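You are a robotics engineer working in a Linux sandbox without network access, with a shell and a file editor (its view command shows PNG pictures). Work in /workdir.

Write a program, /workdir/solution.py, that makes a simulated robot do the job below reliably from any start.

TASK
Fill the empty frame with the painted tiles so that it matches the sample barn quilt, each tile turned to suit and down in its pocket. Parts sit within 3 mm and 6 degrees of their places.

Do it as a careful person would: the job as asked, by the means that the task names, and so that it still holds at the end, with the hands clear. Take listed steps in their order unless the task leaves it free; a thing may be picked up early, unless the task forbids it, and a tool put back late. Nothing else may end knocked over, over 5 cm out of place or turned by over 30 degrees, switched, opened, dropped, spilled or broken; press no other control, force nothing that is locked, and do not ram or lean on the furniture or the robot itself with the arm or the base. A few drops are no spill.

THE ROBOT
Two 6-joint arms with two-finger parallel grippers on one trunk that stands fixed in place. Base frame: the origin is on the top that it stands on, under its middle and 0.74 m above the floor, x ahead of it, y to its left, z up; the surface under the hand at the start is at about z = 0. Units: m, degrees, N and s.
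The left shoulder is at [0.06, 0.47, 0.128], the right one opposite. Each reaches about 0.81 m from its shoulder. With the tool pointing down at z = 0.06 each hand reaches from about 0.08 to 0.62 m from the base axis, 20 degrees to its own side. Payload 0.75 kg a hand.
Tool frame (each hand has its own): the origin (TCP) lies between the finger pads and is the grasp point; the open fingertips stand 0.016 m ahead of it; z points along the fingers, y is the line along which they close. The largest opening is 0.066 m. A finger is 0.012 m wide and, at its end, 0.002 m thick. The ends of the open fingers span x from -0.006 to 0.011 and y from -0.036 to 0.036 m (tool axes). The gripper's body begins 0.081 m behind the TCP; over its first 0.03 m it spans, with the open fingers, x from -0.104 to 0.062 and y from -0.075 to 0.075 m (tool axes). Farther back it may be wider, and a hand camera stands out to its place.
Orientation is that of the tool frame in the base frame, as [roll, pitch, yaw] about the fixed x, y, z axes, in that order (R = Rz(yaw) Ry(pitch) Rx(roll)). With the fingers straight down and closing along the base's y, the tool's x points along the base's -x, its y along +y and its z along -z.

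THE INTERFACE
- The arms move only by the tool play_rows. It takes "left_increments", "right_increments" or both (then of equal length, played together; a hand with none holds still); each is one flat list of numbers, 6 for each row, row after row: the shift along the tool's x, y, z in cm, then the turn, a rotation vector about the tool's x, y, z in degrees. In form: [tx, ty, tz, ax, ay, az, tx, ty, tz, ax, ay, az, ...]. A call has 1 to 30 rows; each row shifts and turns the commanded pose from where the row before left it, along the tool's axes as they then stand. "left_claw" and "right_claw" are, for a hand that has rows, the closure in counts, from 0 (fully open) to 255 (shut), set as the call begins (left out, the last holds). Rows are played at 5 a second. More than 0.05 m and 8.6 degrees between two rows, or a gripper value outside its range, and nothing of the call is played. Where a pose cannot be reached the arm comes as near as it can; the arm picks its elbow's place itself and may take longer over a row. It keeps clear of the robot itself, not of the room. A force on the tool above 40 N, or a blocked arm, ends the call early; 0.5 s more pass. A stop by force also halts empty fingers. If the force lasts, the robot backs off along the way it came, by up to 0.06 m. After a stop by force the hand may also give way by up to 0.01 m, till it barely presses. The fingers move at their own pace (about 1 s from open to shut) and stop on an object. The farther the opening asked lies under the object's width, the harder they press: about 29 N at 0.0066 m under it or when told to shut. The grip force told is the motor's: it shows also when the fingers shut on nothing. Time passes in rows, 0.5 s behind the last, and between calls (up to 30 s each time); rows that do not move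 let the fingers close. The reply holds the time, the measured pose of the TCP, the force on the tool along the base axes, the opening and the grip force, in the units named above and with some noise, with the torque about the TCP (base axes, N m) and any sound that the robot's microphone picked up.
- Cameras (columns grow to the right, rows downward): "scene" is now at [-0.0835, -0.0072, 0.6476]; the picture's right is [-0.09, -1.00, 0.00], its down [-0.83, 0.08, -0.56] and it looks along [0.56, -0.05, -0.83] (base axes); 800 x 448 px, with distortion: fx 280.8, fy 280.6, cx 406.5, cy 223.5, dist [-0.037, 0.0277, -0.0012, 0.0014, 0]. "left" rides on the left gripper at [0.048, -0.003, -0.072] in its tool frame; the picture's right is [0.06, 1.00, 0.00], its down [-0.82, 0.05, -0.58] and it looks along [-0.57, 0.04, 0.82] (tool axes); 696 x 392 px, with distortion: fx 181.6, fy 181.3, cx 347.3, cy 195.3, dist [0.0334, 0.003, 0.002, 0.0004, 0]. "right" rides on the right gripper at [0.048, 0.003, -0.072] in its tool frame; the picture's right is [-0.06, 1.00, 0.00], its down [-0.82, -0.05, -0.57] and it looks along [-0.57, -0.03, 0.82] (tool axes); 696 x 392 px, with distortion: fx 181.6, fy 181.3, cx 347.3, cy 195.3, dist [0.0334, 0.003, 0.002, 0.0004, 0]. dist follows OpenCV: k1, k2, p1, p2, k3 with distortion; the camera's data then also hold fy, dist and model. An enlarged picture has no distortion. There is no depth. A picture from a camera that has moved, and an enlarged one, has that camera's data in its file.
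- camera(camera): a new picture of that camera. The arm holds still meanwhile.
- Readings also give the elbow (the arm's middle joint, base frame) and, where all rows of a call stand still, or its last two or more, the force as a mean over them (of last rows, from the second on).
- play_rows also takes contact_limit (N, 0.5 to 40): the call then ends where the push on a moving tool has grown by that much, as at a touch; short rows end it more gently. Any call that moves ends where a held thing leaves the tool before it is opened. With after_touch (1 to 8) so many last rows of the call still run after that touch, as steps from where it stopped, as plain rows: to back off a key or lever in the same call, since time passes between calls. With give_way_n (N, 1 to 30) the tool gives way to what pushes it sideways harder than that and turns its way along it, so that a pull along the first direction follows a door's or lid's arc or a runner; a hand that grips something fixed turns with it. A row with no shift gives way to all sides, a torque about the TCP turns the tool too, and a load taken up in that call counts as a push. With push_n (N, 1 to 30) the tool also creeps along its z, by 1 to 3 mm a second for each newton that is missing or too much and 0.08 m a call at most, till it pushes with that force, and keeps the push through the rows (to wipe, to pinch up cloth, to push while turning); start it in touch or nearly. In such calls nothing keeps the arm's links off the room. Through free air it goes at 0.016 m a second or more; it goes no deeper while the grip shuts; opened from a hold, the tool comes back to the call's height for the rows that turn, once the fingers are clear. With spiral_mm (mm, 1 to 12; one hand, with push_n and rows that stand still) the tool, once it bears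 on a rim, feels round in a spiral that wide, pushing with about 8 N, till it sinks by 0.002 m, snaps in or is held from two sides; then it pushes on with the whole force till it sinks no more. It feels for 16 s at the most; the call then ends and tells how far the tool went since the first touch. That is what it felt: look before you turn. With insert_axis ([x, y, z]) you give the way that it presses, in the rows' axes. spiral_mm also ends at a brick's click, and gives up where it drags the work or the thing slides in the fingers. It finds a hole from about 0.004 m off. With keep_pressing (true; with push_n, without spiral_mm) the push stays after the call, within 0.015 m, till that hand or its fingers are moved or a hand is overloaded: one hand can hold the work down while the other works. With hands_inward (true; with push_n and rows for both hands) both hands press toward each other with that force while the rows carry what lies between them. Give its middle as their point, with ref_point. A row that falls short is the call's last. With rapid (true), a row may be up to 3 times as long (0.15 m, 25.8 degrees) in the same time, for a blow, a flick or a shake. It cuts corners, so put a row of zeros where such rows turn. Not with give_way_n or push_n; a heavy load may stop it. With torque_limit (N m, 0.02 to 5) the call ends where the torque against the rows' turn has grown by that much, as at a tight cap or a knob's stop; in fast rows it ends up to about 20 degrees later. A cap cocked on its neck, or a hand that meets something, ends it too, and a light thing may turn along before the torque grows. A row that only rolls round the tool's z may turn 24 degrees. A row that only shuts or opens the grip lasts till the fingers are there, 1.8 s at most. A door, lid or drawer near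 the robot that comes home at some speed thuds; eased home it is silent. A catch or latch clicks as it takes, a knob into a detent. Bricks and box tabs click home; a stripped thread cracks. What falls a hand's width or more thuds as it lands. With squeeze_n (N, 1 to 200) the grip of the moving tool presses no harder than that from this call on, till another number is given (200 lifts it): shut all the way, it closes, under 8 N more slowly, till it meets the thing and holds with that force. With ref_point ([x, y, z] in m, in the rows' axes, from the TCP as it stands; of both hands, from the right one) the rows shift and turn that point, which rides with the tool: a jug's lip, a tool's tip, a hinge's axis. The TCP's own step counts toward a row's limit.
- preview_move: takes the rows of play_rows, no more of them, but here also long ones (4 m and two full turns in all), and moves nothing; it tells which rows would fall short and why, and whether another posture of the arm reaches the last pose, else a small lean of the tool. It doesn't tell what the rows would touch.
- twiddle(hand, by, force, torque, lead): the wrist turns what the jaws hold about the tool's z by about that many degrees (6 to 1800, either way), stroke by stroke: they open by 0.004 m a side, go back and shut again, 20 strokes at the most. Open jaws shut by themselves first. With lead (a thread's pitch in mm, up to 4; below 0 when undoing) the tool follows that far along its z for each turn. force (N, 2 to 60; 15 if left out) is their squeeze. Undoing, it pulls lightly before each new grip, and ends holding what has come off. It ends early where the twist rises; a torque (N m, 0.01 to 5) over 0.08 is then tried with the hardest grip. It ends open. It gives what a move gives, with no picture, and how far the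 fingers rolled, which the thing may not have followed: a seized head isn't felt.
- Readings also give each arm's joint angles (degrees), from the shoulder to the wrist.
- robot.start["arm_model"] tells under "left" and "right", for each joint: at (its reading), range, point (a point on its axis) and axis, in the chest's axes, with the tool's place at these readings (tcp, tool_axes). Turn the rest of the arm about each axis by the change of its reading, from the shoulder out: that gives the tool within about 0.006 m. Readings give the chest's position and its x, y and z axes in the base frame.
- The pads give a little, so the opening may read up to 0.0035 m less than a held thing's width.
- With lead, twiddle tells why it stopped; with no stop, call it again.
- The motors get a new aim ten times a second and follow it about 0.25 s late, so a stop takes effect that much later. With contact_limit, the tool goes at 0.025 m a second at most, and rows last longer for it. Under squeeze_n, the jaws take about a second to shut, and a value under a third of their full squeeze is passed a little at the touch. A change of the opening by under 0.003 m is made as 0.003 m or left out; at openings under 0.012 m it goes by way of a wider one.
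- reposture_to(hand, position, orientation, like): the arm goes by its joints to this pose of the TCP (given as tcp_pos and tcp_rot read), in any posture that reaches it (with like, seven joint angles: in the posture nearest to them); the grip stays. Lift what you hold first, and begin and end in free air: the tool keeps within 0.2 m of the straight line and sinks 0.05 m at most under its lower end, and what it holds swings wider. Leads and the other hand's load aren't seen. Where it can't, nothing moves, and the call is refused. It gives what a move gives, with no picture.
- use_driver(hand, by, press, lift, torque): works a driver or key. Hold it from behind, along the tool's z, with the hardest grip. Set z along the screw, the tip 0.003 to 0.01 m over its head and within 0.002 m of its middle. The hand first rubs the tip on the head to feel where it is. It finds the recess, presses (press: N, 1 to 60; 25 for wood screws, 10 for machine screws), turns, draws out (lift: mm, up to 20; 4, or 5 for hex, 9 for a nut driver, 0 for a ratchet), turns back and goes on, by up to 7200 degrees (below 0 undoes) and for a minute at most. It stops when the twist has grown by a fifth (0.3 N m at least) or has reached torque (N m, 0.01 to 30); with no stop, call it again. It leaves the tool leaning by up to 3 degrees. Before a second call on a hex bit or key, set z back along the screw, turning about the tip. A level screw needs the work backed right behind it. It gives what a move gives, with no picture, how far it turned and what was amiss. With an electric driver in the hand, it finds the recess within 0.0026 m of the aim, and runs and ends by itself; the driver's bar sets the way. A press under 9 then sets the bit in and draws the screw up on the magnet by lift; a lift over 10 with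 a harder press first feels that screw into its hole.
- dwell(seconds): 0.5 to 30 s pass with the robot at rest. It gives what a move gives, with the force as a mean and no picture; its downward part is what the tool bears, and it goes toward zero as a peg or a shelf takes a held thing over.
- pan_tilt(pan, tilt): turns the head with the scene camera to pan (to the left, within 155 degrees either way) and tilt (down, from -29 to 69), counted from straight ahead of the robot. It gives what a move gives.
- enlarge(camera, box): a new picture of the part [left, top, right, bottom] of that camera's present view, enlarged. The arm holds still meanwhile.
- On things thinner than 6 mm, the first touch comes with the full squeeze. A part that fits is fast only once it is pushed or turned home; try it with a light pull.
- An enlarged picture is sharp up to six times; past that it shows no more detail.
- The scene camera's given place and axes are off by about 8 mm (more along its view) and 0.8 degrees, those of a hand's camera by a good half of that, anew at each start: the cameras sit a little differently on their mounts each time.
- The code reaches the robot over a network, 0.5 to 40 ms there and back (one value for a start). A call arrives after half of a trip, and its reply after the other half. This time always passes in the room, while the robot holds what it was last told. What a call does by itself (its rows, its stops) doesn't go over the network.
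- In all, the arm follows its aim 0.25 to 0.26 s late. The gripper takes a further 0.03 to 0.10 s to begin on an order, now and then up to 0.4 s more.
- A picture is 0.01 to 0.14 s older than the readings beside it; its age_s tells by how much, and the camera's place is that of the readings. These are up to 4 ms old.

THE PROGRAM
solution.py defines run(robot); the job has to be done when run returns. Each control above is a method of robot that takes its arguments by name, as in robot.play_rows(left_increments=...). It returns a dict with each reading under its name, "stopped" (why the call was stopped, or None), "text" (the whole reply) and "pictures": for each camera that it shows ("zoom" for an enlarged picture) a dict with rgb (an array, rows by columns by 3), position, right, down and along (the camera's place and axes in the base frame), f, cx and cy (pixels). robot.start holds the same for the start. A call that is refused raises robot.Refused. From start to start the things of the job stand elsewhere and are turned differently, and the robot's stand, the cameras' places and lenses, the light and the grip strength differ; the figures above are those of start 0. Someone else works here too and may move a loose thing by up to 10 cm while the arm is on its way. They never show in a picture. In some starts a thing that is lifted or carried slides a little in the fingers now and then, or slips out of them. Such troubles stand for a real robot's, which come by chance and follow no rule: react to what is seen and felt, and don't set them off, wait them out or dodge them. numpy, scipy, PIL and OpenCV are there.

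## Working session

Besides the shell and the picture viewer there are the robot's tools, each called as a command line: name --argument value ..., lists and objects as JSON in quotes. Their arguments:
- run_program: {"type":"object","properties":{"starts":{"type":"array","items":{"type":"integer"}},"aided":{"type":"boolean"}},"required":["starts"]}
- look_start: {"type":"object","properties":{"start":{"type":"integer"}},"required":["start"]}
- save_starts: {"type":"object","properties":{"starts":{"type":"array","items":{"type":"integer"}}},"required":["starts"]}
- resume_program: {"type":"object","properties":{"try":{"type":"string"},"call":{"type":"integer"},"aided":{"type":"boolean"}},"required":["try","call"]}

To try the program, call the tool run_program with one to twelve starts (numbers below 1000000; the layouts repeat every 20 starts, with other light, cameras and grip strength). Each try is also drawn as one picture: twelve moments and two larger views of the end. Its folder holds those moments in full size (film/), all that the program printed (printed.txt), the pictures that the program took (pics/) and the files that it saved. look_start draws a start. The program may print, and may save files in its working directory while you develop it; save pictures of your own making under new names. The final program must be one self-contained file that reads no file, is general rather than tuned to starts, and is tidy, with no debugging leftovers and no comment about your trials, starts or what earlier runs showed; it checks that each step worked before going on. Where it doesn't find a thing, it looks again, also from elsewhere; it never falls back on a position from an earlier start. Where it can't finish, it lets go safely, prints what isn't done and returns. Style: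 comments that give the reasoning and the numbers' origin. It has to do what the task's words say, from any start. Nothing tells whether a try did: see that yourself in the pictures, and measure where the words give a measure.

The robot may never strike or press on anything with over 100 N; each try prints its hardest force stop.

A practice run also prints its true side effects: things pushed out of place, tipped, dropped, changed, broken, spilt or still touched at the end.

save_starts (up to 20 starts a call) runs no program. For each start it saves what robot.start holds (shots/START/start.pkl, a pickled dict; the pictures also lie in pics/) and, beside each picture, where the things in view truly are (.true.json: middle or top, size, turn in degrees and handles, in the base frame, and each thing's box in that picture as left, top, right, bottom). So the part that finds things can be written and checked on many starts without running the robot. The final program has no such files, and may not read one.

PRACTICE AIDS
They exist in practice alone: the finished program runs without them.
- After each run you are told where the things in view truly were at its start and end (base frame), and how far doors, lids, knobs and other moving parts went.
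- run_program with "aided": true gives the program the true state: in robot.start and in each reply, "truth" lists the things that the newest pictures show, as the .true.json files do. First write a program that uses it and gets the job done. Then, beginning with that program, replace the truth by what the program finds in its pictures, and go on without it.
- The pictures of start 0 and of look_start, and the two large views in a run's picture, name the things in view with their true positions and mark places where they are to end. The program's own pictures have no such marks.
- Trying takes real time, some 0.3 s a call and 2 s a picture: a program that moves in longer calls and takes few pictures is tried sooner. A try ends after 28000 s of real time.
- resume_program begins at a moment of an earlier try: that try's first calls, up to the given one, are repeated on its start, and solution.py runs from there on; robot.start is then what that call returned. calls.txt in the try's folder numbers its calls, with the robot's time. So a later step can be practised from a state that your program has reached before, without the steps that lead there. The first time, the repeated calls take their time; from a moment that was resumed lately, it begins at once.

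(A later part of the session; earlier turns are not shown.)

```bash
cd /workdir && wc -l src/*.py && cat build.sh && cat src/a_head.py
```

```text
  117 src/a_head.py
  456 src/b_vision.py
  351 src/c_arm.py
  543 src/d_job.py
   57 src/z_dev.py
 1524 total
#!/bin/sh
cd /workdir
if [ "$1" = final ]; then cat src/a_head.py src/b_vision.py src/c_arm.py src/d_job.py > solution.py
else cat src/a_head.py src/b_vision.py src/c_arm.py src/d_job.py src/z_dev.py > solution.py; fi
python -c "import ast;ast.parse(open('solution.py').read())"
"""Copy the sample barn quilt into the empty frame, tile by tile.

The head camera reads the sample and finds the frame and the loose tiles. The
arms are too soft and their readings too far off (a centimetre, some degrees)
for pockets with half a millimetre of play, so each arm is calibrated against
the frame, and every grip and every insertion is aimed by the hand's camera.

Poses are 4 x 4 matrices in the base frame; lengths are in metres and angles in
radians unless a name or a comment says otherwise.
"""
import contextlib
import copy
import itertools

import cv2
import numpy as np
from scipy.optimize import linear_sum_assignment
from scipy.spatial.transform import Rotation

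MM = 0.001
DEG = np.pi / 180

# Sizes of the parts, measured in calibrated close-up pictures. A tile's own
# frame lies in the middle of its top, with the corner of its key colour (the
# one that is not cream or yellow) towards +x, +y. The quilt frame's own frame
# lies in the middle of its floor, x pointing away from the robot.
HALF_TILE = 20 * MM
TILE_HEIGHT = 18 * MM
PITCH = 44 * MM
HALF_POCKET = 20.5 * MM
DIVIDER_HEIGHT = 8.1 * MM
RIM_HEIGHT = 11.5 * MM
WALL_FOOT = 1.7 * MM        # where the dark walls seem to begin, over a seated tile's foot
HALF_FRAME = 101.3 * MM
BOARD_Z = 9 * MM
FLOOR_Z = 15 * MM
# The fingers are wedges; measured from their silhouettes in the hand cameras.
TIP_HALF_WIDTH = 5.3 * MM
WIDENING = 0.167
THICKENING = 0.49
POCKETS = list(itertools.product(range(4), repeat=2))
SIDES = np.array([[1., 0, 0], [0, 1, 0], [-1, 0, 0], [0, -1, 0]])
UP = np.array([0., 0, 1])


# ------------------------------------------------------------------ geometry

def pose(position=(0, 0, 0), turn=(0, 0, 0)):
    """A pose from a position and a rotation vector or matrix."""
    turn = np.asarray(turn, float)
    result = np.eye(4)
    result[:3, :3] = turn if turn.ndim == 2 else cv2.Rodrigues(turn)[0]
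    result[:3, 3] = position
    return result


def inverse(a):
    return pose(-a[:3, :3].T @ a[:3, 3], a[:3, :3].T)


def apply(a, points):
    return np.asarray(points) @ a[:3, :3].T + a[:3, 3]


def shifted(a, shift):
    """The pose moved along the base axes."""
    return pose(shift) @ a


def rotation_vector(matrix):
    return Rotation.from_matrix(matrix[:3, :3]).as_rotvec()


def difference(a, b):
    """Shift and turn that lead from a to b, along the axes of a."""
    step = inverse(a) @ b
    return np.r_[step[:3, 3], rotation_vector(step)]


def twist(a, b):
    """Shift and turn that lead from a to b, along the base axes."""
    return np.r_[b[:3, 3] - a[:3, 3], rotation_vector(b @ inverse(a))]


def stepped(a, step):
    return a @ pose(step[:3], step[3:])


def yaw_of(a):
    return np.arctan2(a[1, 0] - a[0, 1], a[0, 0] + a[1, 1])


def tilt_of(a):
    return np.arccos(min(1.0, abs(a[2, 2])))


def wrapped(angle):
    return (angle + np.pi) % (2 * np.pi) - np.pi


def unit(v):
    return v / np.linalg.norm(v, axis=-1, keepdims=True)


def ramp(x, low, high):
    return np.clip((x - low) / (high - low), 0, 1)


def spread(shift, turn):
    """Standard deviations of a pose from millimetres and degrees."""
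    return np.r_[np.ones(3) * shift * MM, np.ones(3) * turn * DEG]


def pocket_middle(pocket):
    """Rows count from the far side, columns from the left, as in the sample."""
    return np.array([1.5 - pocket[0], 1.5 - pocket[1], 0]) * PITCH
```

```bash
cd /workdir && cat src/b_vision.py
```

```text
# -------------------------------------------------------------------- vision

# Hue (middle, half width, degrees) and least saturation of the key colours,
# wide enough for lit tops, shaded sides and the cameras' colour casts.
KEY_COLOURS = {"red": (-1, 13, 0.5), "teal": (172, 25, 0.28),
               "blue": (224, 22, 0.3), "pink": (316, 32, 0.08)}
CELL = 2 * MM               # grain of the rectified pictures used for searching
SAMPLE_SLOPE = 72 * DEG     # of the easel, from the level


def camera_pose(picture):
    u, _, v = np.linalg.svd(np.column_stack(
        [picture["right"], picture["down"], picture["along"]]))
    return pose(picture["position"], u @ v)


class Block:
    """A box between two corners in its own frame: an obstacle to sight or hand."""

    def __init__(self, placed, low, high):
        self.into = inverse(placed)
        self.low, self.high = np.array(low, float), np.array(high, float)

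    def crossed(self, eye, points):
        eye = apply(self.into, eye)
        rays = apply(self.into, points) - eye + 1e-12
        first, second = (self.low - eye) / rays, (self.high - eye) / rays
        enters, leaves = np.minimum(first, second).max(-1), np.maximum(first, second).min(-1)
        return (enters < leaves) & (enters < 1) & (leaves > 0)

    def distance(self, points):
        """Negative inside."""
        local = apply(self.into, points)
        out = np.maximum(self.low - local, local - self.high)
        return np.linalg.norm(np.maximum(out, 0), axis=-1) + np.minimum(out.max(-1), 0)


def tile_block(tile, margin=0.0):
    half = HALF_TILE + margin
    return Block(tile, (-half, -half, -TILE_HEIGHT - margin), (half, half, 0))


def frame_blocks(frame):
    """The frame as a slab up to the dividers' tops, and its four rims."""
    return [Block(frame, (-HALF_FRAME, -HALF_FRAME, -FLOOR_Z), (HALF_FRAME, HALF_FRAME, DIVIDER_HEIGHT))] + [
        Block(frame @ pose(turn=UP * k * np.pi / 2), (1.5 * PITCH + HALF_POCKET, -HALF_FRAME, -FLOOR_Z),
              (HALF_FRAME, HALF_FRAME, RIM_HEIGHT)) for k in range(4)]


class View:
    """An undistorted picture with the best known pose of its camera."""

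    def __init__(self, picture, camera):
        self.camera = camera
        self.f = picture["f"]
        self.centre = np.array([picture["cx"], picture["cy"]])
        self.rgb = cv2.GaussianBlur(picture["rgb"].astype(np.float32), (0, 0), 0.7)
        self.free = np.ones(self.rgb.shape[:2], np.float32)
        self.free[:3] = self.free[-3:] = self.free[:, :3] = self.free[:, -3:] = 0
        self.blocks = []

    def behind(self, blocks):
        """The same view, told that these blocks stand in the way."""
        other = copy.copy(self)
        other.blocks = self.blocks + list(blocks)
        return other

    def project(self, points):
        local = apply(inverse(self.camera), points)
        return self.f * local[..., :2] / np.maximum(local[..., 2:], MM) + self.centre

    def pixels_per_metre(self, points):
        return self.f / np.maximum(apply(inverse(self.camera), points)[..., 2], MM)

    @staticmethod
    def sample(image, pixels):
        """The image at an (n, m, 2) array of pixels; zero outside."""
        return cv2.remap(image, pixels.astype(np.float32), None, cv2.INTER_LINEAR)

    def sees(self, points):
        seen = self.sample(self.free, self.project(points)[None])[0] > 0.99
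        for block in self.blocks:
            seen &= ~block.crossed(self.camera[:3, 3], points)
        return seen

    def hide(self, points, margin=3):
        """Marks what lies behind the convex hull of the points as unseen."""
        hull = cv2.convexHull(np.clip(self.project(points), -2e4, 2e4).astype(np.int32))
        cv2.fillConvexPoly(self.free, hull, 0)
        cv2.polylines(self.free, [hull], True, 0, 2 * margin)

    def rectify(self, plane, half):
        """Colours and visibility on a patch of a plane, and the patch's points."""
        x, y = np.meshgrid(*[np.arange(-h, h + CELL / 2, CELL) for h in half])
        points = np.dstack([x, y, 0 * x])
        pixels = self.project(apply(plane, points))
        blur = 0.3 * CELL * self.pixels_per_metre(plane[:3, 3])
        smooth = cv2.GaussianBlur(self.rgb, (0, 0), float(np.clip(blur, 0.3, 3)))
        return self.sample(smooth, pixels), self.sample(self.free, pixels) > 0.5, points


def key_paint(rgb, kind):
    """How much each pixel looks like the key colour of that kind, 0 to 1."""
    hue, saturation, value = cv2.split(cv2.cvtColor(rgb / np.float32(255), cv2.COLOR_RGB2HSV))
    middle, width, least = KEY_COLOURS[kind]
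    off = np.abs((hue - middle + 180) % 360 - 180)
    return (ramp(off, 1.15 * width, 0.85 * width) * ramp(value, 0.12, 0.2)
            * ramp(saturation, 0.8 * least, 1.2 * least))


def light_paint(rgb, kind):
    """Grows with the yellowness (pink tiles) or whiteness (others) of a colour."""
    if kind == "pink":
        return np.maximum(rgb[..., :2].min(-1) - rgb[..., 2], 0)
    return rgb.min(-1)


def turned_grid(half, yaw):
    """Coordinates of a template's cells in a frame turned by yaw."""
    count = int(half / CELL)
    x, y = np.meshgrid(*[np.arange(-count, count + 1) * CELL] * 2)
    return x * np.cos(yaw) + y * np.sin(yaw), y * np.cos(yaw) - x * np.sin(yaw)


def correlate(image, weights):
    return cv2.filter2D(image.astype(np.float32), -1, weights.astype(np.float32),
                        borderType=cv2.BORDER_CONSTANT)


def tile_scores(rgb, seen, kind, yaws, lone=True):
    """For each yaw, a map of how well a tile's top fits there (1 is perfect)."""
    key = key_paint(rgb, kind) * seen
    # The light half is told from table and board by being the lightest thing near.
    light = light_paint(rgb, kind)
    lightest = cv2.dilate(cv2.blur(light, (3, 3)), np.ones((25, 25)))
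    light = ramp(light / np.maximum(lightest, 60), 0.65, 0.85) * seen * (1 - key)
    maps = []
    for yaw in yaws:
        x, y = turned_grid(0.036, yaw)
        size = np.maximum(abs(x), abs(y))
        first = (size < HALF_TILE) & (x + y > MM)
        second = (size < HALF_TILE) & (x + y < -MM)
        ring = (size > HALF_TILE + MM) & (size < HALF_TILE + 6 * MM) & lone
        area = first.sum() + second.sum()
        maps.append(correlate(key, (first - 1.0 * second - 0.25 * ring) / area)
                    + correlate(light, (second - 1.0 * first - 0.5 * ring) / area))
    return np.array(maps)


def spot_tiles(view, kind, middle, half, least=0.45):
    """Rough poses of the tiles of one kind whose tops lie about level with middle."""
    plane = pose(middle)
    rgb, seen, points = view.rectify(plane, np.add(half, 0.03))
    yaws = np.arange(0, 360, 12) * DEG
    scores = tile_scores(rgb, seen, kind, yaws)
    best = scores.max(0) * np.all(np.abs(points[..., :2]) <= half, axis=-1)
    found = []
    while best.max() > least:
        at = np.unravel_index(best.argmax(), best.shape)
        tile = plane @ pose(points[at], UP * yaws[scores[:, at[0], at[1]].argmax()])
        if painted_as(view, tile, kind):
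            found.append(tile)
        best[np.linalg.norm(points - points[at], axis=-1) < 0.025] = 0
    return found


def spot_frame(view, middle, half, yaws, heights=(0,)):
    """Rough pose of the empty frame: light pockets within dark bars."""
    best = (-np.inf, None)
    for height in heights:
        plane = shifted(middle, UP * (height + DIVIDER_HEIGHT))
        rgb, seen, points = view.rectify(plane, np.add(half, 0.12))
        level = np.log(rgb[..., 1] + 10) * seen
        around = cv2.blur(level, (21, 21)) / (cv2.blur(seen * 1.0, (21, 21)) + 1e-6)
        contrast = np.clip(level - around, -0.5, 0.3) * seen
        near = np.all(np.abs(points[..., :2]) <= half, axis=-1)
        for yaw in yaws:
            x, y = turned_grid(0.145, yaw)
            size = np.maximum(abs(x), abs(y))
            to_bar = np.minimum(*[abs((v + PITCH / 2) % PITCH - PITCH / 2) for v in (x, y)])
            dark = (size < HALF_FRAME) & ((size > 2 * PITCH - MM) | (to_bar < 2.5 * MM))
            light = (size < 2 * PITCH) & (to_bar > 5 * MM)
            score = correlate(contrast, light / light.sum() - dark / dark.sum()) * near
            at = np.unravel_index(score.argmax(), score.shape)
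            if score[at] > best[0]:
                best = score[at], plane @ pose(points[at] - UP * DIVIDER_HEIGHT, UP * yaw)
    return best[1]


class Fit:
    """A fitted pose, the share of the expected edges that were met, and the
    information (inverse covariance) that the picture gave about it."""

    def __init__(self, fitted, share, count, information):
        self.pose, self.share, self.count, self.information = fitted, share, count, information


def locate_edges(view, placed, points, along, inward, reach, rate):
    """Searches across model edges for their place in the picture.

    rate(inside, outside, index) says how much a pair of colours looks like the
    edge. Returns the indices met, their pixels, the normals, and how many
    points were in view.
    """
    world = apply(placed, points)
    pixels = view.project(world)
    tangent = unit(view.project(apply(placed, points + along * MM)) - pixels + 1e-9)
    normal = tangent[:, ::-1] * [1, -1]
    towards = view.project(apply(placed, points + inward * MM)) - pixels
    normal *= np.where((towards * normal).sum(1) > 0, -1, 1)[:, None]
    index = np.flatnonzero(view.sees(world))
    if len(index) == 0:
        return index, pixels[index], normal[index], 0
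    pixels, tangent, normal = pixels[index], tangent[index], normal[index]
    limit = np.maximum(reach * view.pixels_per_metre(world[index]), 1.5)
    steps = np.arange(-np.ceil(limit.max()) - 3, np.ceil(limit.max()) + 3.1, 0.5)
    lines = pixels[:, None] + normal[:, None] * steps[:, None]
    colours = sum(view.sample(view.rgb, lines + k * tangent[:, None]) for k in (-1, 0, 1)) / 3
    # Colours are compared 1.5 px to either side, just beyond the blur of an edge.
    inside, outside, steps = colours[:, :-6], colours[:, 6:], steps[3:-3]
    change = np.linalg.norm(colours[:, 4:-2] - colours[:, 2:-4], axis=-1)
    peak = (change >= np.roll(change, 1, 1)) & (change > np.roll(change, -1, 1))
    peak &= (np.abs(steps) <= limit[:, None]) & (view.sample(view.free, lines)[:, 3:-3] > 0.99)
    score = rate(inside, outside, index) * peak * (1 - 0.3 * (steps / limit[:, None]) ** 2)
    at = np.clip(score.argmax(1), 1, len(steps) - 2)
    row = np.arange(len(index))
    before, top, after = (change[row, at + k] for k in (-1, 0, 1))
    offset = steps[at] + 0.25 * np.clip((before - after) / (before - 2 * top + after - 1e-6), -1, 1)
    met = score[row, at] > 0.2
    return index[met], (pixels + normal * offset[:, None])[met], normal[met], len(index)


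def fit_edges(view, start, edges, reaches, prior, sigma):
    """Moves a pose till the model's edges lie on those of the picture.

    edges(view, pose) gives the model's visible edge points and their rating;
    the search narrows from reach to reach (mm). The pose is held to prior
    with standard deviations sigma, along its own axes.
    """
    current, share, count, information = start, 0.0, 0, np.zeros((6, 6))
    for reach in reaches:
        points, along, inward, rate = edges(view, current)
        index, pixels, normal, expected = locate_edges(
            view, current, points, along, inward, reach * MM, rate)
        if len(index) < 8:
            return Fit(current, 0.0, 0, np.zeros((6, 6)))
        points = points[index]
        for _ in range(4):
            local = inverse(view.camera) @ current
            x, y, z = apply(local, points).T
            error = ((view.project(apply(current, points)) - pixels) * normal).sum(1)
            slope = np.column_stack([normal, -(normal[:, 0] * x + normal[:, 1] * y) / z])
            slope = (slope * (view.f / z)[:, None]) @ local[:3, :3]
            jacobian = np.hstack([slope, np.cross(points, slope)])
            # Cauchy weights; an edge is taken as good to a pixel, since
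            # neighbouring points share most of their error.
            scale = np.maximum(0.3 * reach * MM * view.f / z, 0.5)
            weight = 1 / (1 + (error / scale) ** 2)
            information = (jacobian.T * weight) @ jacobian
            pull = (jacobian.T * weight) @ error + difference(prior, current) / sigma ** 2
            current = stepped(current, -np.linalg.solve(information + np.diag(sigma ** -2.0), pull))
        count = int(np.sum(np.abs(error) < np.maximum(0.35 * MM * view.f / z, 0.8)))
        share = count / expected
    return Fit(current, share, count, information)


def foot_corners(tile):
    return apply(tile, (SIDES + np.roll(SIDES, 1, 0)) * HALF_TILE - UP * TILE_HEIGHT)


def face_colour(view, tile, points):
    world = apply(tile, points)
    seen = view.sees(world)
    if not seen.any():
        return np.full(3, -1000.0)
    return np.median(view.sample(view.rgb, view.project(world[seen])[None])[0], axis=0)


def unlike(colours, known, shade):
    """Distance of colours from a known one whose brightness may be off by the factor shade."""
    gain = np.clip((colours * known).sum(-1) / ((known ** 2).sum(-1) + 1), 1 / shade, shade)
    return np.linalg.norm(colours - gain[..., None] * known, axis=-1)


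HALF_TOP = np.array([[3, 3, 0], [13, -7, 0], [-7, 13, 0], [13, 3, 0], [3, 13, 0],
                     [13, 13, 0], [8, 8, 0], [8, -1, 0], [-1, 8, 0]]) * MM


def tile_edges(view, tile):
    """The edges of a tile that face the camera, each known by the colour within."""
    eye = apply(inverse(tile), view.camera[:3, 3])
    marks = np.linspace(-0.85, 0.85, 10)[:, None]
    key, light = [(face_colour(view, tile, half), half.mean(0)) for half in (HALF_TOP, -HALF_TOP)]
    lines = [(marks * [HALF_TILE, -HALF_TILE, 0], unit(SIDES[0] - SIDES[1]), SIDES[0], *key)]
    for out, along, top in zip(SIDES, np.roll(SIDES, 1, 0), (key, key, light, light)):
        edge = (out + marks * along) * HALF_TILE
        lines.append((edge, along, -out, *top))
        # A side face counts once it is seen at more than a grazing 5 degrees.
        if unit(eye - out * HALF_TILE) @ out > 0.09:
            waist = edge - UP * TILE_HEIGHT / 2
            side = face_colour(view, tile, waist[2:-2]), waist.mean(0)
            lines.append((edge - UP * TILE_HEIGHT, along, UP, *side))
            for end in (along, -along):
                upright = (out + end) * HALF_TILE + (marks[1::3] - 1) * UP * TILE_HEIGHT / 2
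                lines.append((upright, UP, -end, *side))
    points, along, inward, colours, middles = (
        np.vstack([np.broadcast_to(line[k], line[0].shape) for line in lines]) for k in range(5))
    # The hand's shadow often lies across a face, so its shades close to the edge
    # count as well as its middle one, and each may be a little lighter or darker.
    shades = [colours]
    for part in (0.1, 0.3):
        close = apply(tile, points + part * (middles - points))
        shade = view.sample(view.rgb, view.project(close)[None])[0]
        same_paint = np.minimum(unlike(shade, colours, 3), unlike(colours, shade, 3)) < 15 + 30 * part
        shades.append(np.where((same_paint & view.sees(close))[:, None], shade, colours))

    def rate(inside, outside, index):
        strange = np.min([unlike(inside, shade[index, None], 1.2) for shade in shades], axis=0)
        step = np.linalg.norm(outside - inside, axis=-1)
        return ramp(step, 4, 30) / (1 + (strange / (15 + 0.25 * step)) ** 4)

    return points, along, inward, rate


def painted_as(view, tile, kind):
    """Whether the two halves of the top have the colours of that kind."""
    key, light = (face_colour(view, tile, sign * HALF_TOP) for sign in (1, -1))
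    paint = key_paint(np.float32([[key, light]]).clip(0), kind)[0]
    lighter = light_paint(light, kind) > light_paint(key, kind) + 25
    return paint[0] > 0.4 and paint[1] < 0.4 and lighter


def fit_tile(view, guess, kind, sigma):
    """The tile near guess. Unless the first fit is all but perfect, fits from
    tilted and shifted starts compete with it."""
    ways = [np.array([np.cos(a), np.sin(a), 0]) for a in np.arange(6) * np.pi / 3]
    steps = [np.zeros(6)] + [np.r_[way * 2.5 * MM, 0, 0, 0] for way in ways[::2]] + [
        np.r_[0, 0, 0, way * 18 * DEG] for way in ways]
    best = Fit(guess, 0.0, 0, None)
    for step in steps:
        start = stepped(guess, np.clip(step, -1.5 * sigma, 1.5 * sigma))
        fit = fit_edges(view, start, tile_edges, (5, 3.5, 2.5, 1.5, 1), guess, sigma)
        if fit.share > best.share and fit.count >= 22 and painted_as(view, fit.pose, kind):
            best = fit
        if best.share > 0.95:
            break
    return best


def frame_lines():
    """Points on the top and foot edges of the frame's walls, with the way
    along the wall, the way out of it and whether it is a top edge."""
    rows = []
    for out, along in zip(SIDES, np.roll(SIDES, 1, 0)):
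        for pocket, mark in itertools.product(POCKETS, (-14, -7, 0, 7, 14)):
            foot = pocket_middle(pocket) - out * HALF_POCKET + along * mark * MM
            height = RIM_HEIGHT if foot @ out < -1.5 * PITCH else DIVIDER_HEIGHT
            rows += [(foot + UP * WALL_FOOT, along, out, False), (foot + UP * height, along, out, True)]
        for mark in np.arange(-96, 97, 6):
            rows.append((out * HALF_FRAME + along * mark * MM + UP * RIM_HEIGHT, along, out, True))
    return [np.array(column) for column in zip(*rows)]


FRAME_LINES = frame_lines()


def frame_edges(view, frame):
    """The outline of the frame's dark walls against what lies behind them."""
    points, along, out, top = FRAME_LINES
    facing = ((apply(inverse(frame), view.camera[:3, 3]) - points) * out).sum(1) > 0
    outline = facing != top

    def rate(inside, outside, _):
        wall, ground = inside[..., :2].mean(-1), outside[..., :2].mean(-1)
        return ramp((ground - wall) / (ground + 10), 0.05, 0.45)

    return points[outline], along[outline], -out[outline], rate


def finger_points(gap, side, x, thick, back):
    """Points of a finger in the frame of the fingertips. x runs from -1 to 1
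    over its width, thick from 0 (pad) to 1 (outside), back from its tip."""
    x, thick, back = np.broadcast_arrays(x, thick, back)
    return np.stack([x * (TIP_HALF_WIDTH + WIDENING * back),
                     side * (gap / 2 + thick * THICKENING * back), -back], -1)


def finger_outline(gap):
    """The three edges of each finger's silhouette: tip, far pad edge, near back."""
    marks = np.linspace(0.1, 1, 12)
    points, along, inward = [], [], []
    for side in (-1, 1):
        for line, within in ((finger_points(gap, side, 1.7 * marks - 0.95, 0, 0), -UP),
                             (finger_points(gap, side, -1, 0, marks * 0.018), SIDES[0]),
                             (finger_points(gap, side, 1, 1, marks * 0.012), -SIDES[0])):
            points.append(line)
            along += [unit(line[-1] - line[0])] * len(line)
            inward += [within] * len(line)
    return np.vstack(points), np.array(along), np.array(inward)


def fit_fingers(view, gap):
    """Where the fingertips are, for a view whose camera is given in their frame."""
    points, along, inward = finger_outline(gap)
    level = np.log(view.rgb.max(-1) + 15)
    # The cameras sit up to a centimetre off their stated place on the hand.
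    shifts = np.array(list(itertools.product(np.arange(-14, 14.5), np.arange(-14, 14.5),
                                             np.arange(-14, 14.5, 2)))) * MM
    body = np.vstack([finger_points(gap, side, x, 0.3, np.array([2, 6, 10]) * MM)
                      for side in (-1, 1) for x in (-0.7, 0, 0.7)])
    across = unit(np.cross(along, points - view.camera[:3, 3]))
    across *= np.sign((across * inward).sum(1))[:, None]
    within, beyond = (view.sample(level, view.project(shifts[:, None] + p))
                      for p in (np.vstack([points + across * MM, body]), points - across * MM))
    within[within == 0] = np.median(level)
    start = pose(shifts[(np.minimum(beyond, np.median(level)).mean(1) - within.mean(1)).argmax()])

    def rate(inside, outside, _):
        finger, ground = inside.max(-1), outside.max(-1)
        return ramp(ground - finger, 10, 60) * ramp(finger, 110, 70)

    return fit_edges(view, start, lambda *_: (points, along, inward, rate),
                     (2, 1, 0.5), start, spread(5, 0.3))


def read_sample(view):
    """The sample as {pocket: (kind, yaw)} and the pose of its face, or None.

    The sample leans on an easel behind the board. Upright planes at several
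    distances are tried; the right one shows sixteen tiles at the frame's pitch.
    """
    yaws = np.arange(4) * np.pi / 2
    cells = np.round([pocket_middle(p)[:2] / CELL for p in POCKETS]).astype(int)
    best = (0, None, None)
    for distance, yaw in itertools.product(np.arange(0.52, 0.72, 0.02), np.array([-8, 0, 8]) * DEG):
        plane = pose((distance, 0, 0.13), UP * yaw) @ pose(turn=(0, -SAMPLE_SLOPE, 0))
        rgb, seen, points = view.rectify(plane, (0.17, 0.26))
        scores = np.array([tile_scores(rgb, seen, kind, yaws, lone=False) for kind in KEY_COLOURS])
        scores = scores.reshape(-1, *seen.shape)
        likeliest = cv2.dilate(scores.max(0), np.ones((3, 3)))
        total = sum(np.roll(likeliest, (-dy, -dx), (0, 1)) for dx, dy in cells)
        y, x = np.unravel_index(total.argmax(), total.shape)
        if total[y, x] > best[0]:
            votes = [np.roll(scores, (2 - y - dy, 2 - x - dx), (1, 2))[:, :5, :5].max((1, 2))
                     for dx, dy in cells]
            best = total[y, x], np.array(votes), plane @ pose(points[y, x])
    _, votes, face = best
    if votes is None:
        return None
    ranked = np.sort(votes, axis=1)
    if ranked[:, -1].min() < 0.45 or (ranked[:, -1] - ranked[:, -2]).min() < 0.1:
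        return None
    kinds = list(KEY_COLOURS)
    return {p: (kinds[v // 4], yaws[v % 4]) for p, v in zip(POCKETS, votes.argmax(1))}, face
```

```bash
cd /workdir && cat src/c_arm.py
```

```text
# ---------------------------------------------------------------------- arms

class Trouble(Exception):
    """A step did not work out; the scene has to be looked at anew."""


JOINTS = [0, 1, 3, 4, 5, 6]             # the third of the seven readings is fixed
TIPS = pose((0, 0, 0.016))              # the fingertips, seen from the TCP
DOWN = pose(turn=np.diag([-1., 1, -1]))
WRIST_BACK = 0.216                      # from the fingertips to the wrist's centre
LONGEST_REACH = 0.599                   # upper arm and forearm add up to 0.606
FULL_OPENING = 66.1 * MM
TRAVEL_Z = 0.07                         # a held tile then clears the others by 25 mm
HAND_VIEW = [150, 20, 545, 242]         # the part of the picture ahead of the fingers
WIDE_VIEW = [70, 0, 626, 313]
TIP_VIEW = [240, 95, 460, 219]

# What the readings do not tell, with its usual size: the place of the arm's
# foot, the zeros of four joints, the seat of the hand and the sag of three links.
ERROR_SIZES = np.r_[spread(12, (0.5, 0.5, 3)), np.full(4, 3 * DEG),
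                    spread(2.5, (0.6, 0.6, 3)), np.full(3, 3 * DEG)]

# A joint follows its aim only once that leads by enough to beat the friction.
# Middle and half width of this dead band, fitted to free moves of these arms;
# two parts grow with gravity's lever about the joint (per metre).
SAG = np.array([0, 2.5, 1.3, 0, 0, 0]) * DEG
FRICTION = np.array([0.13, 0, 0.42, 0.08, 0.2, 0.18]) * DEG
LOAD_FRICTION = np.array([0, 1.6, 0, 0, 0, 0]) * DEG
# How much middles and half widths differ from arm to arm, and from move to move.
BAND_SIZES = np.array([0.06, 0.2, 0.15, 0.06, 0.1, 0.06, 0.04, 0.15, 0.1, 0.05, 0.06, 0.05]) * DEG
BAND_NOISE = np.array([0.05, 0.12, 0.1, 0.07, 0.07, 0.1]) * DEG


def read_pose(reply, side):
    turn = Rotation.from_euler("xyz", reply[side + "_tcp_rot"], degrees=True)
    return pose(reply[side + "_tcp_pos"], turn.as_matrix())


class Arm:
    """One arm, moved by the true pose of its fingertips."""

    def __init__(self, robot, side):
        self.robot, self.side = robot, side
        self.outwards = 1 if side == "left" else -1
        # Beside the board, out of the head camera's sight lines and the other arm's way.
        self.parking = pose((0.27, 0.42 * self.outwards, 0.24)) @ DOWN
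        start = robot.start
        model = start["arm_model"][side]
        self.home = np.radians(model["at"])[JOINTS]
        self.limits = np.radians(model["range"])[JOINTS]
        self.points = np.array(model["point"])[JOINTS] + start["chest position"]
        self.axes = unit(np.array(model["axis"])[JOINTS])
        self.home_tcp = read_pose(start, side)
        self.stated_mount = inverse(self.home_tcp) @ camera_pose(start["pictures"][side])
        self.mount = inverse(TIPS) @ self.stated_mount
        self.errors = np.zeros(len(ERROR_SIZES))
        self.doubt = np.diag(ERROR_SIZES ** 2)
        self.band_errors = np.zeros(len(BAND_SIZES))
        self.band_doubt = np.diag(BAND_SIZES ** 2)
        self.joints = self.aim = self.home
        self.aim_known = False
        self.gap = start[side + "_finger_gap"]
        self.tile = self.held = None    # the tile in the fingers, and its pose seen from their tips

    # Kinematics

    def tcp(self, joints):
        """The TCP as the robot reads it, and its Jacobian."""
        chain, axes, points = np.eye(4), [], []
        for axis, point, angle in zip(self.axes, self.points, joints - self.home):
            axes.append(chain[:3, :3] @ axis)
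            points.append(apply(chain, point))
            link = pose(turn=axis * angle)
            link[:3, 3] = point - link[:3, :3] @ point
            chain = chain @ link
        chain = chain @ self.home_tcp
        return chain, np.vstack([np.cross(axes, chain[:3, 3] - points).T, np.transpose(axes)])

    def read_tips(self, joints):
        return self.tcp(joints)[0]

    def tips(self, joints=None, errors=None):
        """Where the fingertips truly are at these joint readings."""
        joints = self.joints if joints is None else joints
        errors = self.errors if errors is None else errors
        levers = self.tcp(joints)[1][2]     # gravity's lever about each joint
        bend = np.r_[0, errors[6:10], 0] + levers * np.r_[0, errors[[16, 17, 18, 18]], 0]
        foot = stepped(pose(self.points[1]), errors[:6]) @ pose(-self.points[1])
        return stepped(foot @ self.tcp(joints + bend)[0] @ TIPS, errors[10:16])

    def solve(self, target, joints, forward):
        """Newton's method for forward(joints) = target, from the given joints."""
        for _ in range(40):
            miss = twist(forward(joints), target)
            if np.abs(miss).max() < 1e-5:
                return joints
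            slope = self.tcp(joints)[1]
            step = np.linalg.solve(slope.T @ slope + 1e-6 * np.eye(6), slope.T @ miss)
            joints = joints + step * min(1, 0.3 / np.abs(step).max())
            joints[2] = max(joints[2], 4 * DEG)     # the elbow stays up
        raise Trouble(f"the {self.side} arm cannot reach")

    def joints_for(self, tips, near=None):
        joints = self.solve(tips, self.joints if near is None else near, self.tips).copy()
        joints[5] = wrapped(joints[5])
        if np.any(joints < self.limits[:, 0] + 2 * DEG) or np.any(joints > self.limits[:, 1] - 2 * DEG):
            raise Trouble(f"the {self.side} arm would meet a joint's limit")
        return joints

    def spare_shoulder(self, tips, joints):
        """Joint angles for a short step that leave the shoulder where it is, if
        pitching the hand by a degree or two is enough for that.

        The shoulder's dead band is as wide as 15 mm at the hand and its upper
        edge is unsteady, so turning it round spoils the height.
        """
        usual, spared = self.joints_for(tips, joints), joints
        for _ in range(5):
            slope = self.tcp(spared)[1]
            slope[:3, 1] = 0        # stands for a pitch about the hand itself
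            step = np.linalg.solve(slope, twist(self.tips(spared), tips))
            pitch, step[1] = abs(step[1]), 0
            spared = spared + np.clip(step, -0.2, 0.2)
        rises = usual[1] < joints[1]
        return spared if pitch < (2 if rises else 0.8) * DEG and np.abs(step).max() < 1e-3 else usual

    def shoulder(self):
        return self.points[1] + self.errors[:3]

    def reach(self, tips):
        """From the shoulder to the wrist."""
        return np.linalg.norm(apply(tips, -UP * WRIST_BACK) - self.shoulder())

    def strain(self, tips):
        """0 for an easy pose, growing towards a stretched arm, infinite out of reach."""
        x, y, _ = apply(tips, -UP * WRIST_BACK) - self.shoulder()
        roll = wrapped(np.arctan2(y, x) - yaw_of(tips @ DOWN))
        if self.reach(tips) > LONGEST_REACH or abs(roll) > 160 * DEG:
            return np.inf
        return ramp(self.reach(tips), LONGEST_REACH - 0.025, LONGEST_REACH) ** 2

    def drawn_in(self, tips, spare=8 * MM):
        """The pose, moved towards the shoulder till that much reach is to spare."""
        while self.reach(tips) > LONGEST_REACH - spare and abs(tips[2, 3]) < 0.3:
            tips = shifted(tips, 2 * MM * unit((self.shoulder() - tips[:3, 3]) * (1, 1, 0)))
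        return tips

    # Motion

    def line(self, start, end, step):
        """Joint angles along a straight line of the TCP. The wrist's roll is
        spread evenly over it, so that it never passes its stop."""
        first, last = self.read_tips(start), self.read_tips(end)
        swing = np.cross(first[:3, 2], last[:3, 2])
        swing *= np.arccos(min(1, first[:3, 2] @ last[:3, 2])) / (np.linalg.norm(swing) + 1e-12)
        shift = last[:3, 3] - first[:3, 3]
        turn = np.linalg.norm(swing) + abs(end[5] - start[5]) + 1.5 * abs(end[0] - start[0])
        count = int(np.ceil(max(np.linalg.norm(shift) / step, turn / (8 * DEG), 1)))
        path = [start]
        for part in np.arange(1, count) / count:
            between = pose(first[:3, 3] + part * shift, pose(turn=part * swing)[:3, :3] @ first[:3, :3])
            joints = self.solve(between, path[-1], self.read_tips).copy()
            joints[5] = start[5] + part * (end[5] - start[5])
            path.append(joints)
        return path[1:] + [end]

    def band(self, joints):
        """Middle and half width of each joint's dead band."""
        levers = self.tcp(joints)[1][2]
        half = FRICTION + LOAD_FRICTION * np.abs(levers) + self.band_errors[6:]
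        return SAG * levers + self.band_errors[:6], np.maximum(half, 0.03 * DEG)

    def move(self, *legs, opening=None, fine=False, touching=False):
        """Takes the fingertips along legs of (pose, step per row).

        Each joint's aim is led by its dead band in the way that it has to
        turn, and a row of its own takes up the band where a leg begins. In
        fine moves no joint turns round within a leg.
        """
        aims, joints = [], self.joints
        middle, half = self.band(joints)
        edge = np.clip((self.aim - joints - middle) / half, -1, 1)
        run = np.zeros(6)       # how far each joint has gone in its latest direction
        for target, step in legs:
            if fine:
                count = int(np.linalg.norm(twist(self.tips(joints), target)[:3]) / step) + 1
                path = np.linspace(joints, self.spare_shoulder(target, joints), count + 1)[1:]
            else:
                path = self.line(joints, self.joints_for(target, joints), step)
            for index, following in enumerate(path):
                change = following - joints
                wanted = np.where(np.abs(change) > 0.03 * DEG / len(path), np.sign(change), edge)
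                if index == 0 and np.any(np.abs(wanted - edge) > 1):
                    aims.append(joints + middle + wanted * half)
                run = np.where(run * change > 0, run, 0) + change
                joints, edge = following, wanted
                middle, half = self.band(joints)
                aims.append(joints + middle + edge * half)
        began = self.joints
        self.play(aims + [aims[-1]], opening)
        if self.aim_known and not touching:
            turned = (np.abs(run) > 0.1 * DEG) & (edge * (self.joints - began) > 0.05 * DEG)
            self.learn_band(joints - self.joints, edge, turned if fine else np.abs(run) > 0.3 * DEG,
                            0.15 if fine else 0.5)

    def place(self, target, step, tolerance):
        """A fine move, corrected till the fingertips are over the target."""
        self.move((target, step), fine=True)
        for _ in range(2):
            miss = self.tips()[:3, 3] - target[:3, 3]
            if np.abs(miss[:2]).max() > tolerance:
                # Going on downwards keeps most joints at the edge of their band.
                self.move((shifted(target, UP * (miss[2] - 0.5 * MM)), 1 * MM), fine=True)

    def learn_band(self, shortfall, edge, turned, drift):
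        """A joint that has just turned freely stands at its dead band's edge (Kalman filter)."""
        self.band_doubt += np.diag((drift * BAND_SIZES * np.repeat([1, 0.3], 6)) ** 2)
        # The robot keeps to the aimed direction of the hand only within some 0.15 degrees.
        swivel = np.linalg.inv(self.tcp(self.joints)[1])[:, 3:] * 0.15 * DEG
        noise = np.diag(np.where(turned, BAND_NOISE, 100) ** 2) + swivel @ swivel.T
        slope = np.hstack([np.eye(6), np.diag(edge)])
        gain = self.band_doubt @ slope.T @ np.linalg.inv(slope @ self.band_doubt @ slope.T + noise)
        self.band_errors += np.clip(gain @ (shortfall * turned), -2 * BAND_SIZES, 2 * BAND_SIZES)
        self.band_doubt -= gain @ slope @ self.band_doubt

    def read(self, reply):
        """The pose is read more finely than the joints, so these are worked out from it."""
        self.gap = reply[self.side + "_finger_gap"]
        self.joints = self.solve(read_pose(reply, self.side),
                                 np.radians(reply[self.side + "_joint angles"])[JOINTS], self.read_tips)
        if reply["stopped"] or "out of reach" in reply["text"]:
            self.aim, self.aim_known = self.joints + self.band(self.joints)[0], False
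            raise Trouble(f"the {self.side} arm stopped: {reply['stopped'] or 'out of reach'}")

    def play(self, aims, opening=None):
        """Plays joint aims as rows of the TCP."""
        rows, last = [], self.read_tips(self.aim)
        for aim in aims:
            following = self.read_tips(aim)
            step = difference(last, following)
            parts = int(max(np.linalg.norm(step[:3]) / 0.049, np.linalg.norm(step[3:]) / (8.5 * DEG))) + 1
            for left in range(parts, 0, -1):
                step = difference(last, following) / left
                rows.append(np.r_[step[:3] * 100, step[3:] / DEG])
                last = stepped(last, step)
        for first in range(0, len(rows), 30):
            order = {self.side + "_increments": np.ravel(rows[first:first + 30]).tolist()}
            if opening is not None:
                order[self.side + "_claw"] = int(round(255 * (1 - opening / FULL_OPENING)))
            self.read(self.robot.play_rows(**order))
        self.aim = aims[-1]

    def reposture(self, tips):
        """Rows only shift an aim that the robot does not tell; this names it outright."""
        aim = self.joints_for(tips)
        tcp = self.read_tips(aim)
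        self.read(self.robot.reposture_to(
            hand=self.side, position=tcp[:3, 3].tolist(), like=np.insert(aim / DEG, 2, 0).tolist(),
            orientation=Rotation.from_matrix(tcp[:3, :3]).as_euler("xyz", degrees=True).tolist()))
        self.aim, self.aim_known = aim, True

    def regain_aim(self):
        """After a stop: straight up into free air, and there a new aim."""
        if not self.aim_known:
            here = self.tips()
            high = self.drawn_in(shifted(here, UP * max(0.01, 0.1 - here[2, 3])))
            self.move((here @ pose(-UP * 8 * MM), 3 * MM), (high, 0.01))
            self.reposture(high)

    def set_opening(self, opening):
        """Works the fingers alone, and waits till they have come to rest."""
        for _ in range(3):
            before = self.gap
            self.play([self.aim] * 3, opening)
            if abs(self.gap - opening) < MM or abs(self.gap - before) < 0.3 * MM or (opening == 0 and self.grips()):
                break

    def grips(self):
        """Whether the opening is that of a held tile; the pads give by up to 3.5 mm."""
        return 2 * HALF_TILE - 4 * MM < self.gap < 2 * HALF_TILE + 0.8 * MM

    def open_ground(self, tips):
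        """The nearest place at travel height where the hand may swing round
        freely: clear of the easel ahead and the camera's pole behind."""
        place = np.array([np.clip(tips[0, 3], 0.22, 0.42), np.clip(tips[1, 3], -0.42, 0.42),
                          max(tips[2, 3], TRAVEL_Z)])
        return shifted(tips, place - tips[:3, 3])

    def travel(self, target, opening=None):
        """Up, across the open ground, and to the target, the last part slowly."""
        here = self.tips()
        raised = [self.drawn_in(shifted(p, UP * max(0, TRAVEL_Z - p[2, 3])), 0) for p in (here, target)]
        route = [raised[0]]
        if np.linalg.norm(difference(here, target)[3:]) > 15 * DEG or abs(here[1, 3] - target[1, 3]) > 0.1:
            route += [p for p in map(self.open_ground, raised) if self.strain(p) < np.inf]
        route.append(raised[1])
        speed = 0.025 if self.tile else 0.04
        legs, last = [], here
        for waypoint in route:
            if np.abs(difference(last, waypoint)).max() > 2 * MM:
                legs.append((waypoint, speed if legs else 0.015))
                last = waypoint
        self.move(*legs, (target, 5 * MM), opening=opening)

    def park(self):
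        if np.linalg.norm(self.tips()[:3, 3] - self.parking[:3, 3]) > 0.04:
            self.travel(self.parking)

    # The hand's camera

    def look(self, box=HAND_VIEW):
        """A view from the hand, with the fingers masked."""
        picture = self.robot.enlarge(camera=self.side, box=box)["pictures"]["zoom"]
        self.joints = self.solve(camera_pose(picture) @ inverse(self.stated_mount), self.joints, self.read_tips)
        tips = self.tips()
        view = View(picture, tips @ self.mount)
        for side in (-1, 1):
            wedge = finger_points(self.gap, side, *np.meshgrid((-1, 1), (0, 1), (0, 0.07))).reshape(-1, 3)
            knuckle = (0.02, side * (self.gap / 2 + 0.05), -0.055)
            view.hide(apply(tips, np.vstack([wedge, knuckle])))
        return view

    def find_fingers(self):
        """Learns how the camera sits relative to the fingertips."""
        picture = self.robot.enlarge(camera=self.side, box=TIP_VIEW)["pictures"]["zoom"]
        fit = fit_fingers(View(picture, self.mount), self.gap)
        if fit.share > 0.65:
            self.mount = inverse(fit.pose) @ self.mount
        return fit.share > 0.65

    def learn_errors(self, fit, frame):
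        """Corrects the model so that the frame, as just seen, lies at frame
        (iterated Kalman filter)."""
        in_hand = inverse(self.tips()) @ fit.pose
        noise = np.linalg.inv(fit.information + np.diag(spread(100, 30) ** -2.0))
        noise += np.diag(spread(0.4, 0.15) ** 2)    # what the model cannot follow

        def miss(errors):
            return difference(frame, self.tips(errors=errors) @ in_hand)

        errors = self.errors
        for _ in range(2):
            now = miss(errors)
            slope = np.column_stack([(miss(errors + step) - now) / 1e-5
                                     for step in np.eye(len(errors)) * 1e-5])
            gain = self.doubt @ slope.T @ np.linalg.inv(slope @ self.doubt @ slope.T + noise)
            errors = self.errors - gain @ (now + slope @ (self.errors - errors))
        self.errors = errors
        self.doubt = self.doubt - gain @ slope @ self.doubt + np.diag((0.005 * ERROR_SIZES) ** 2)
```

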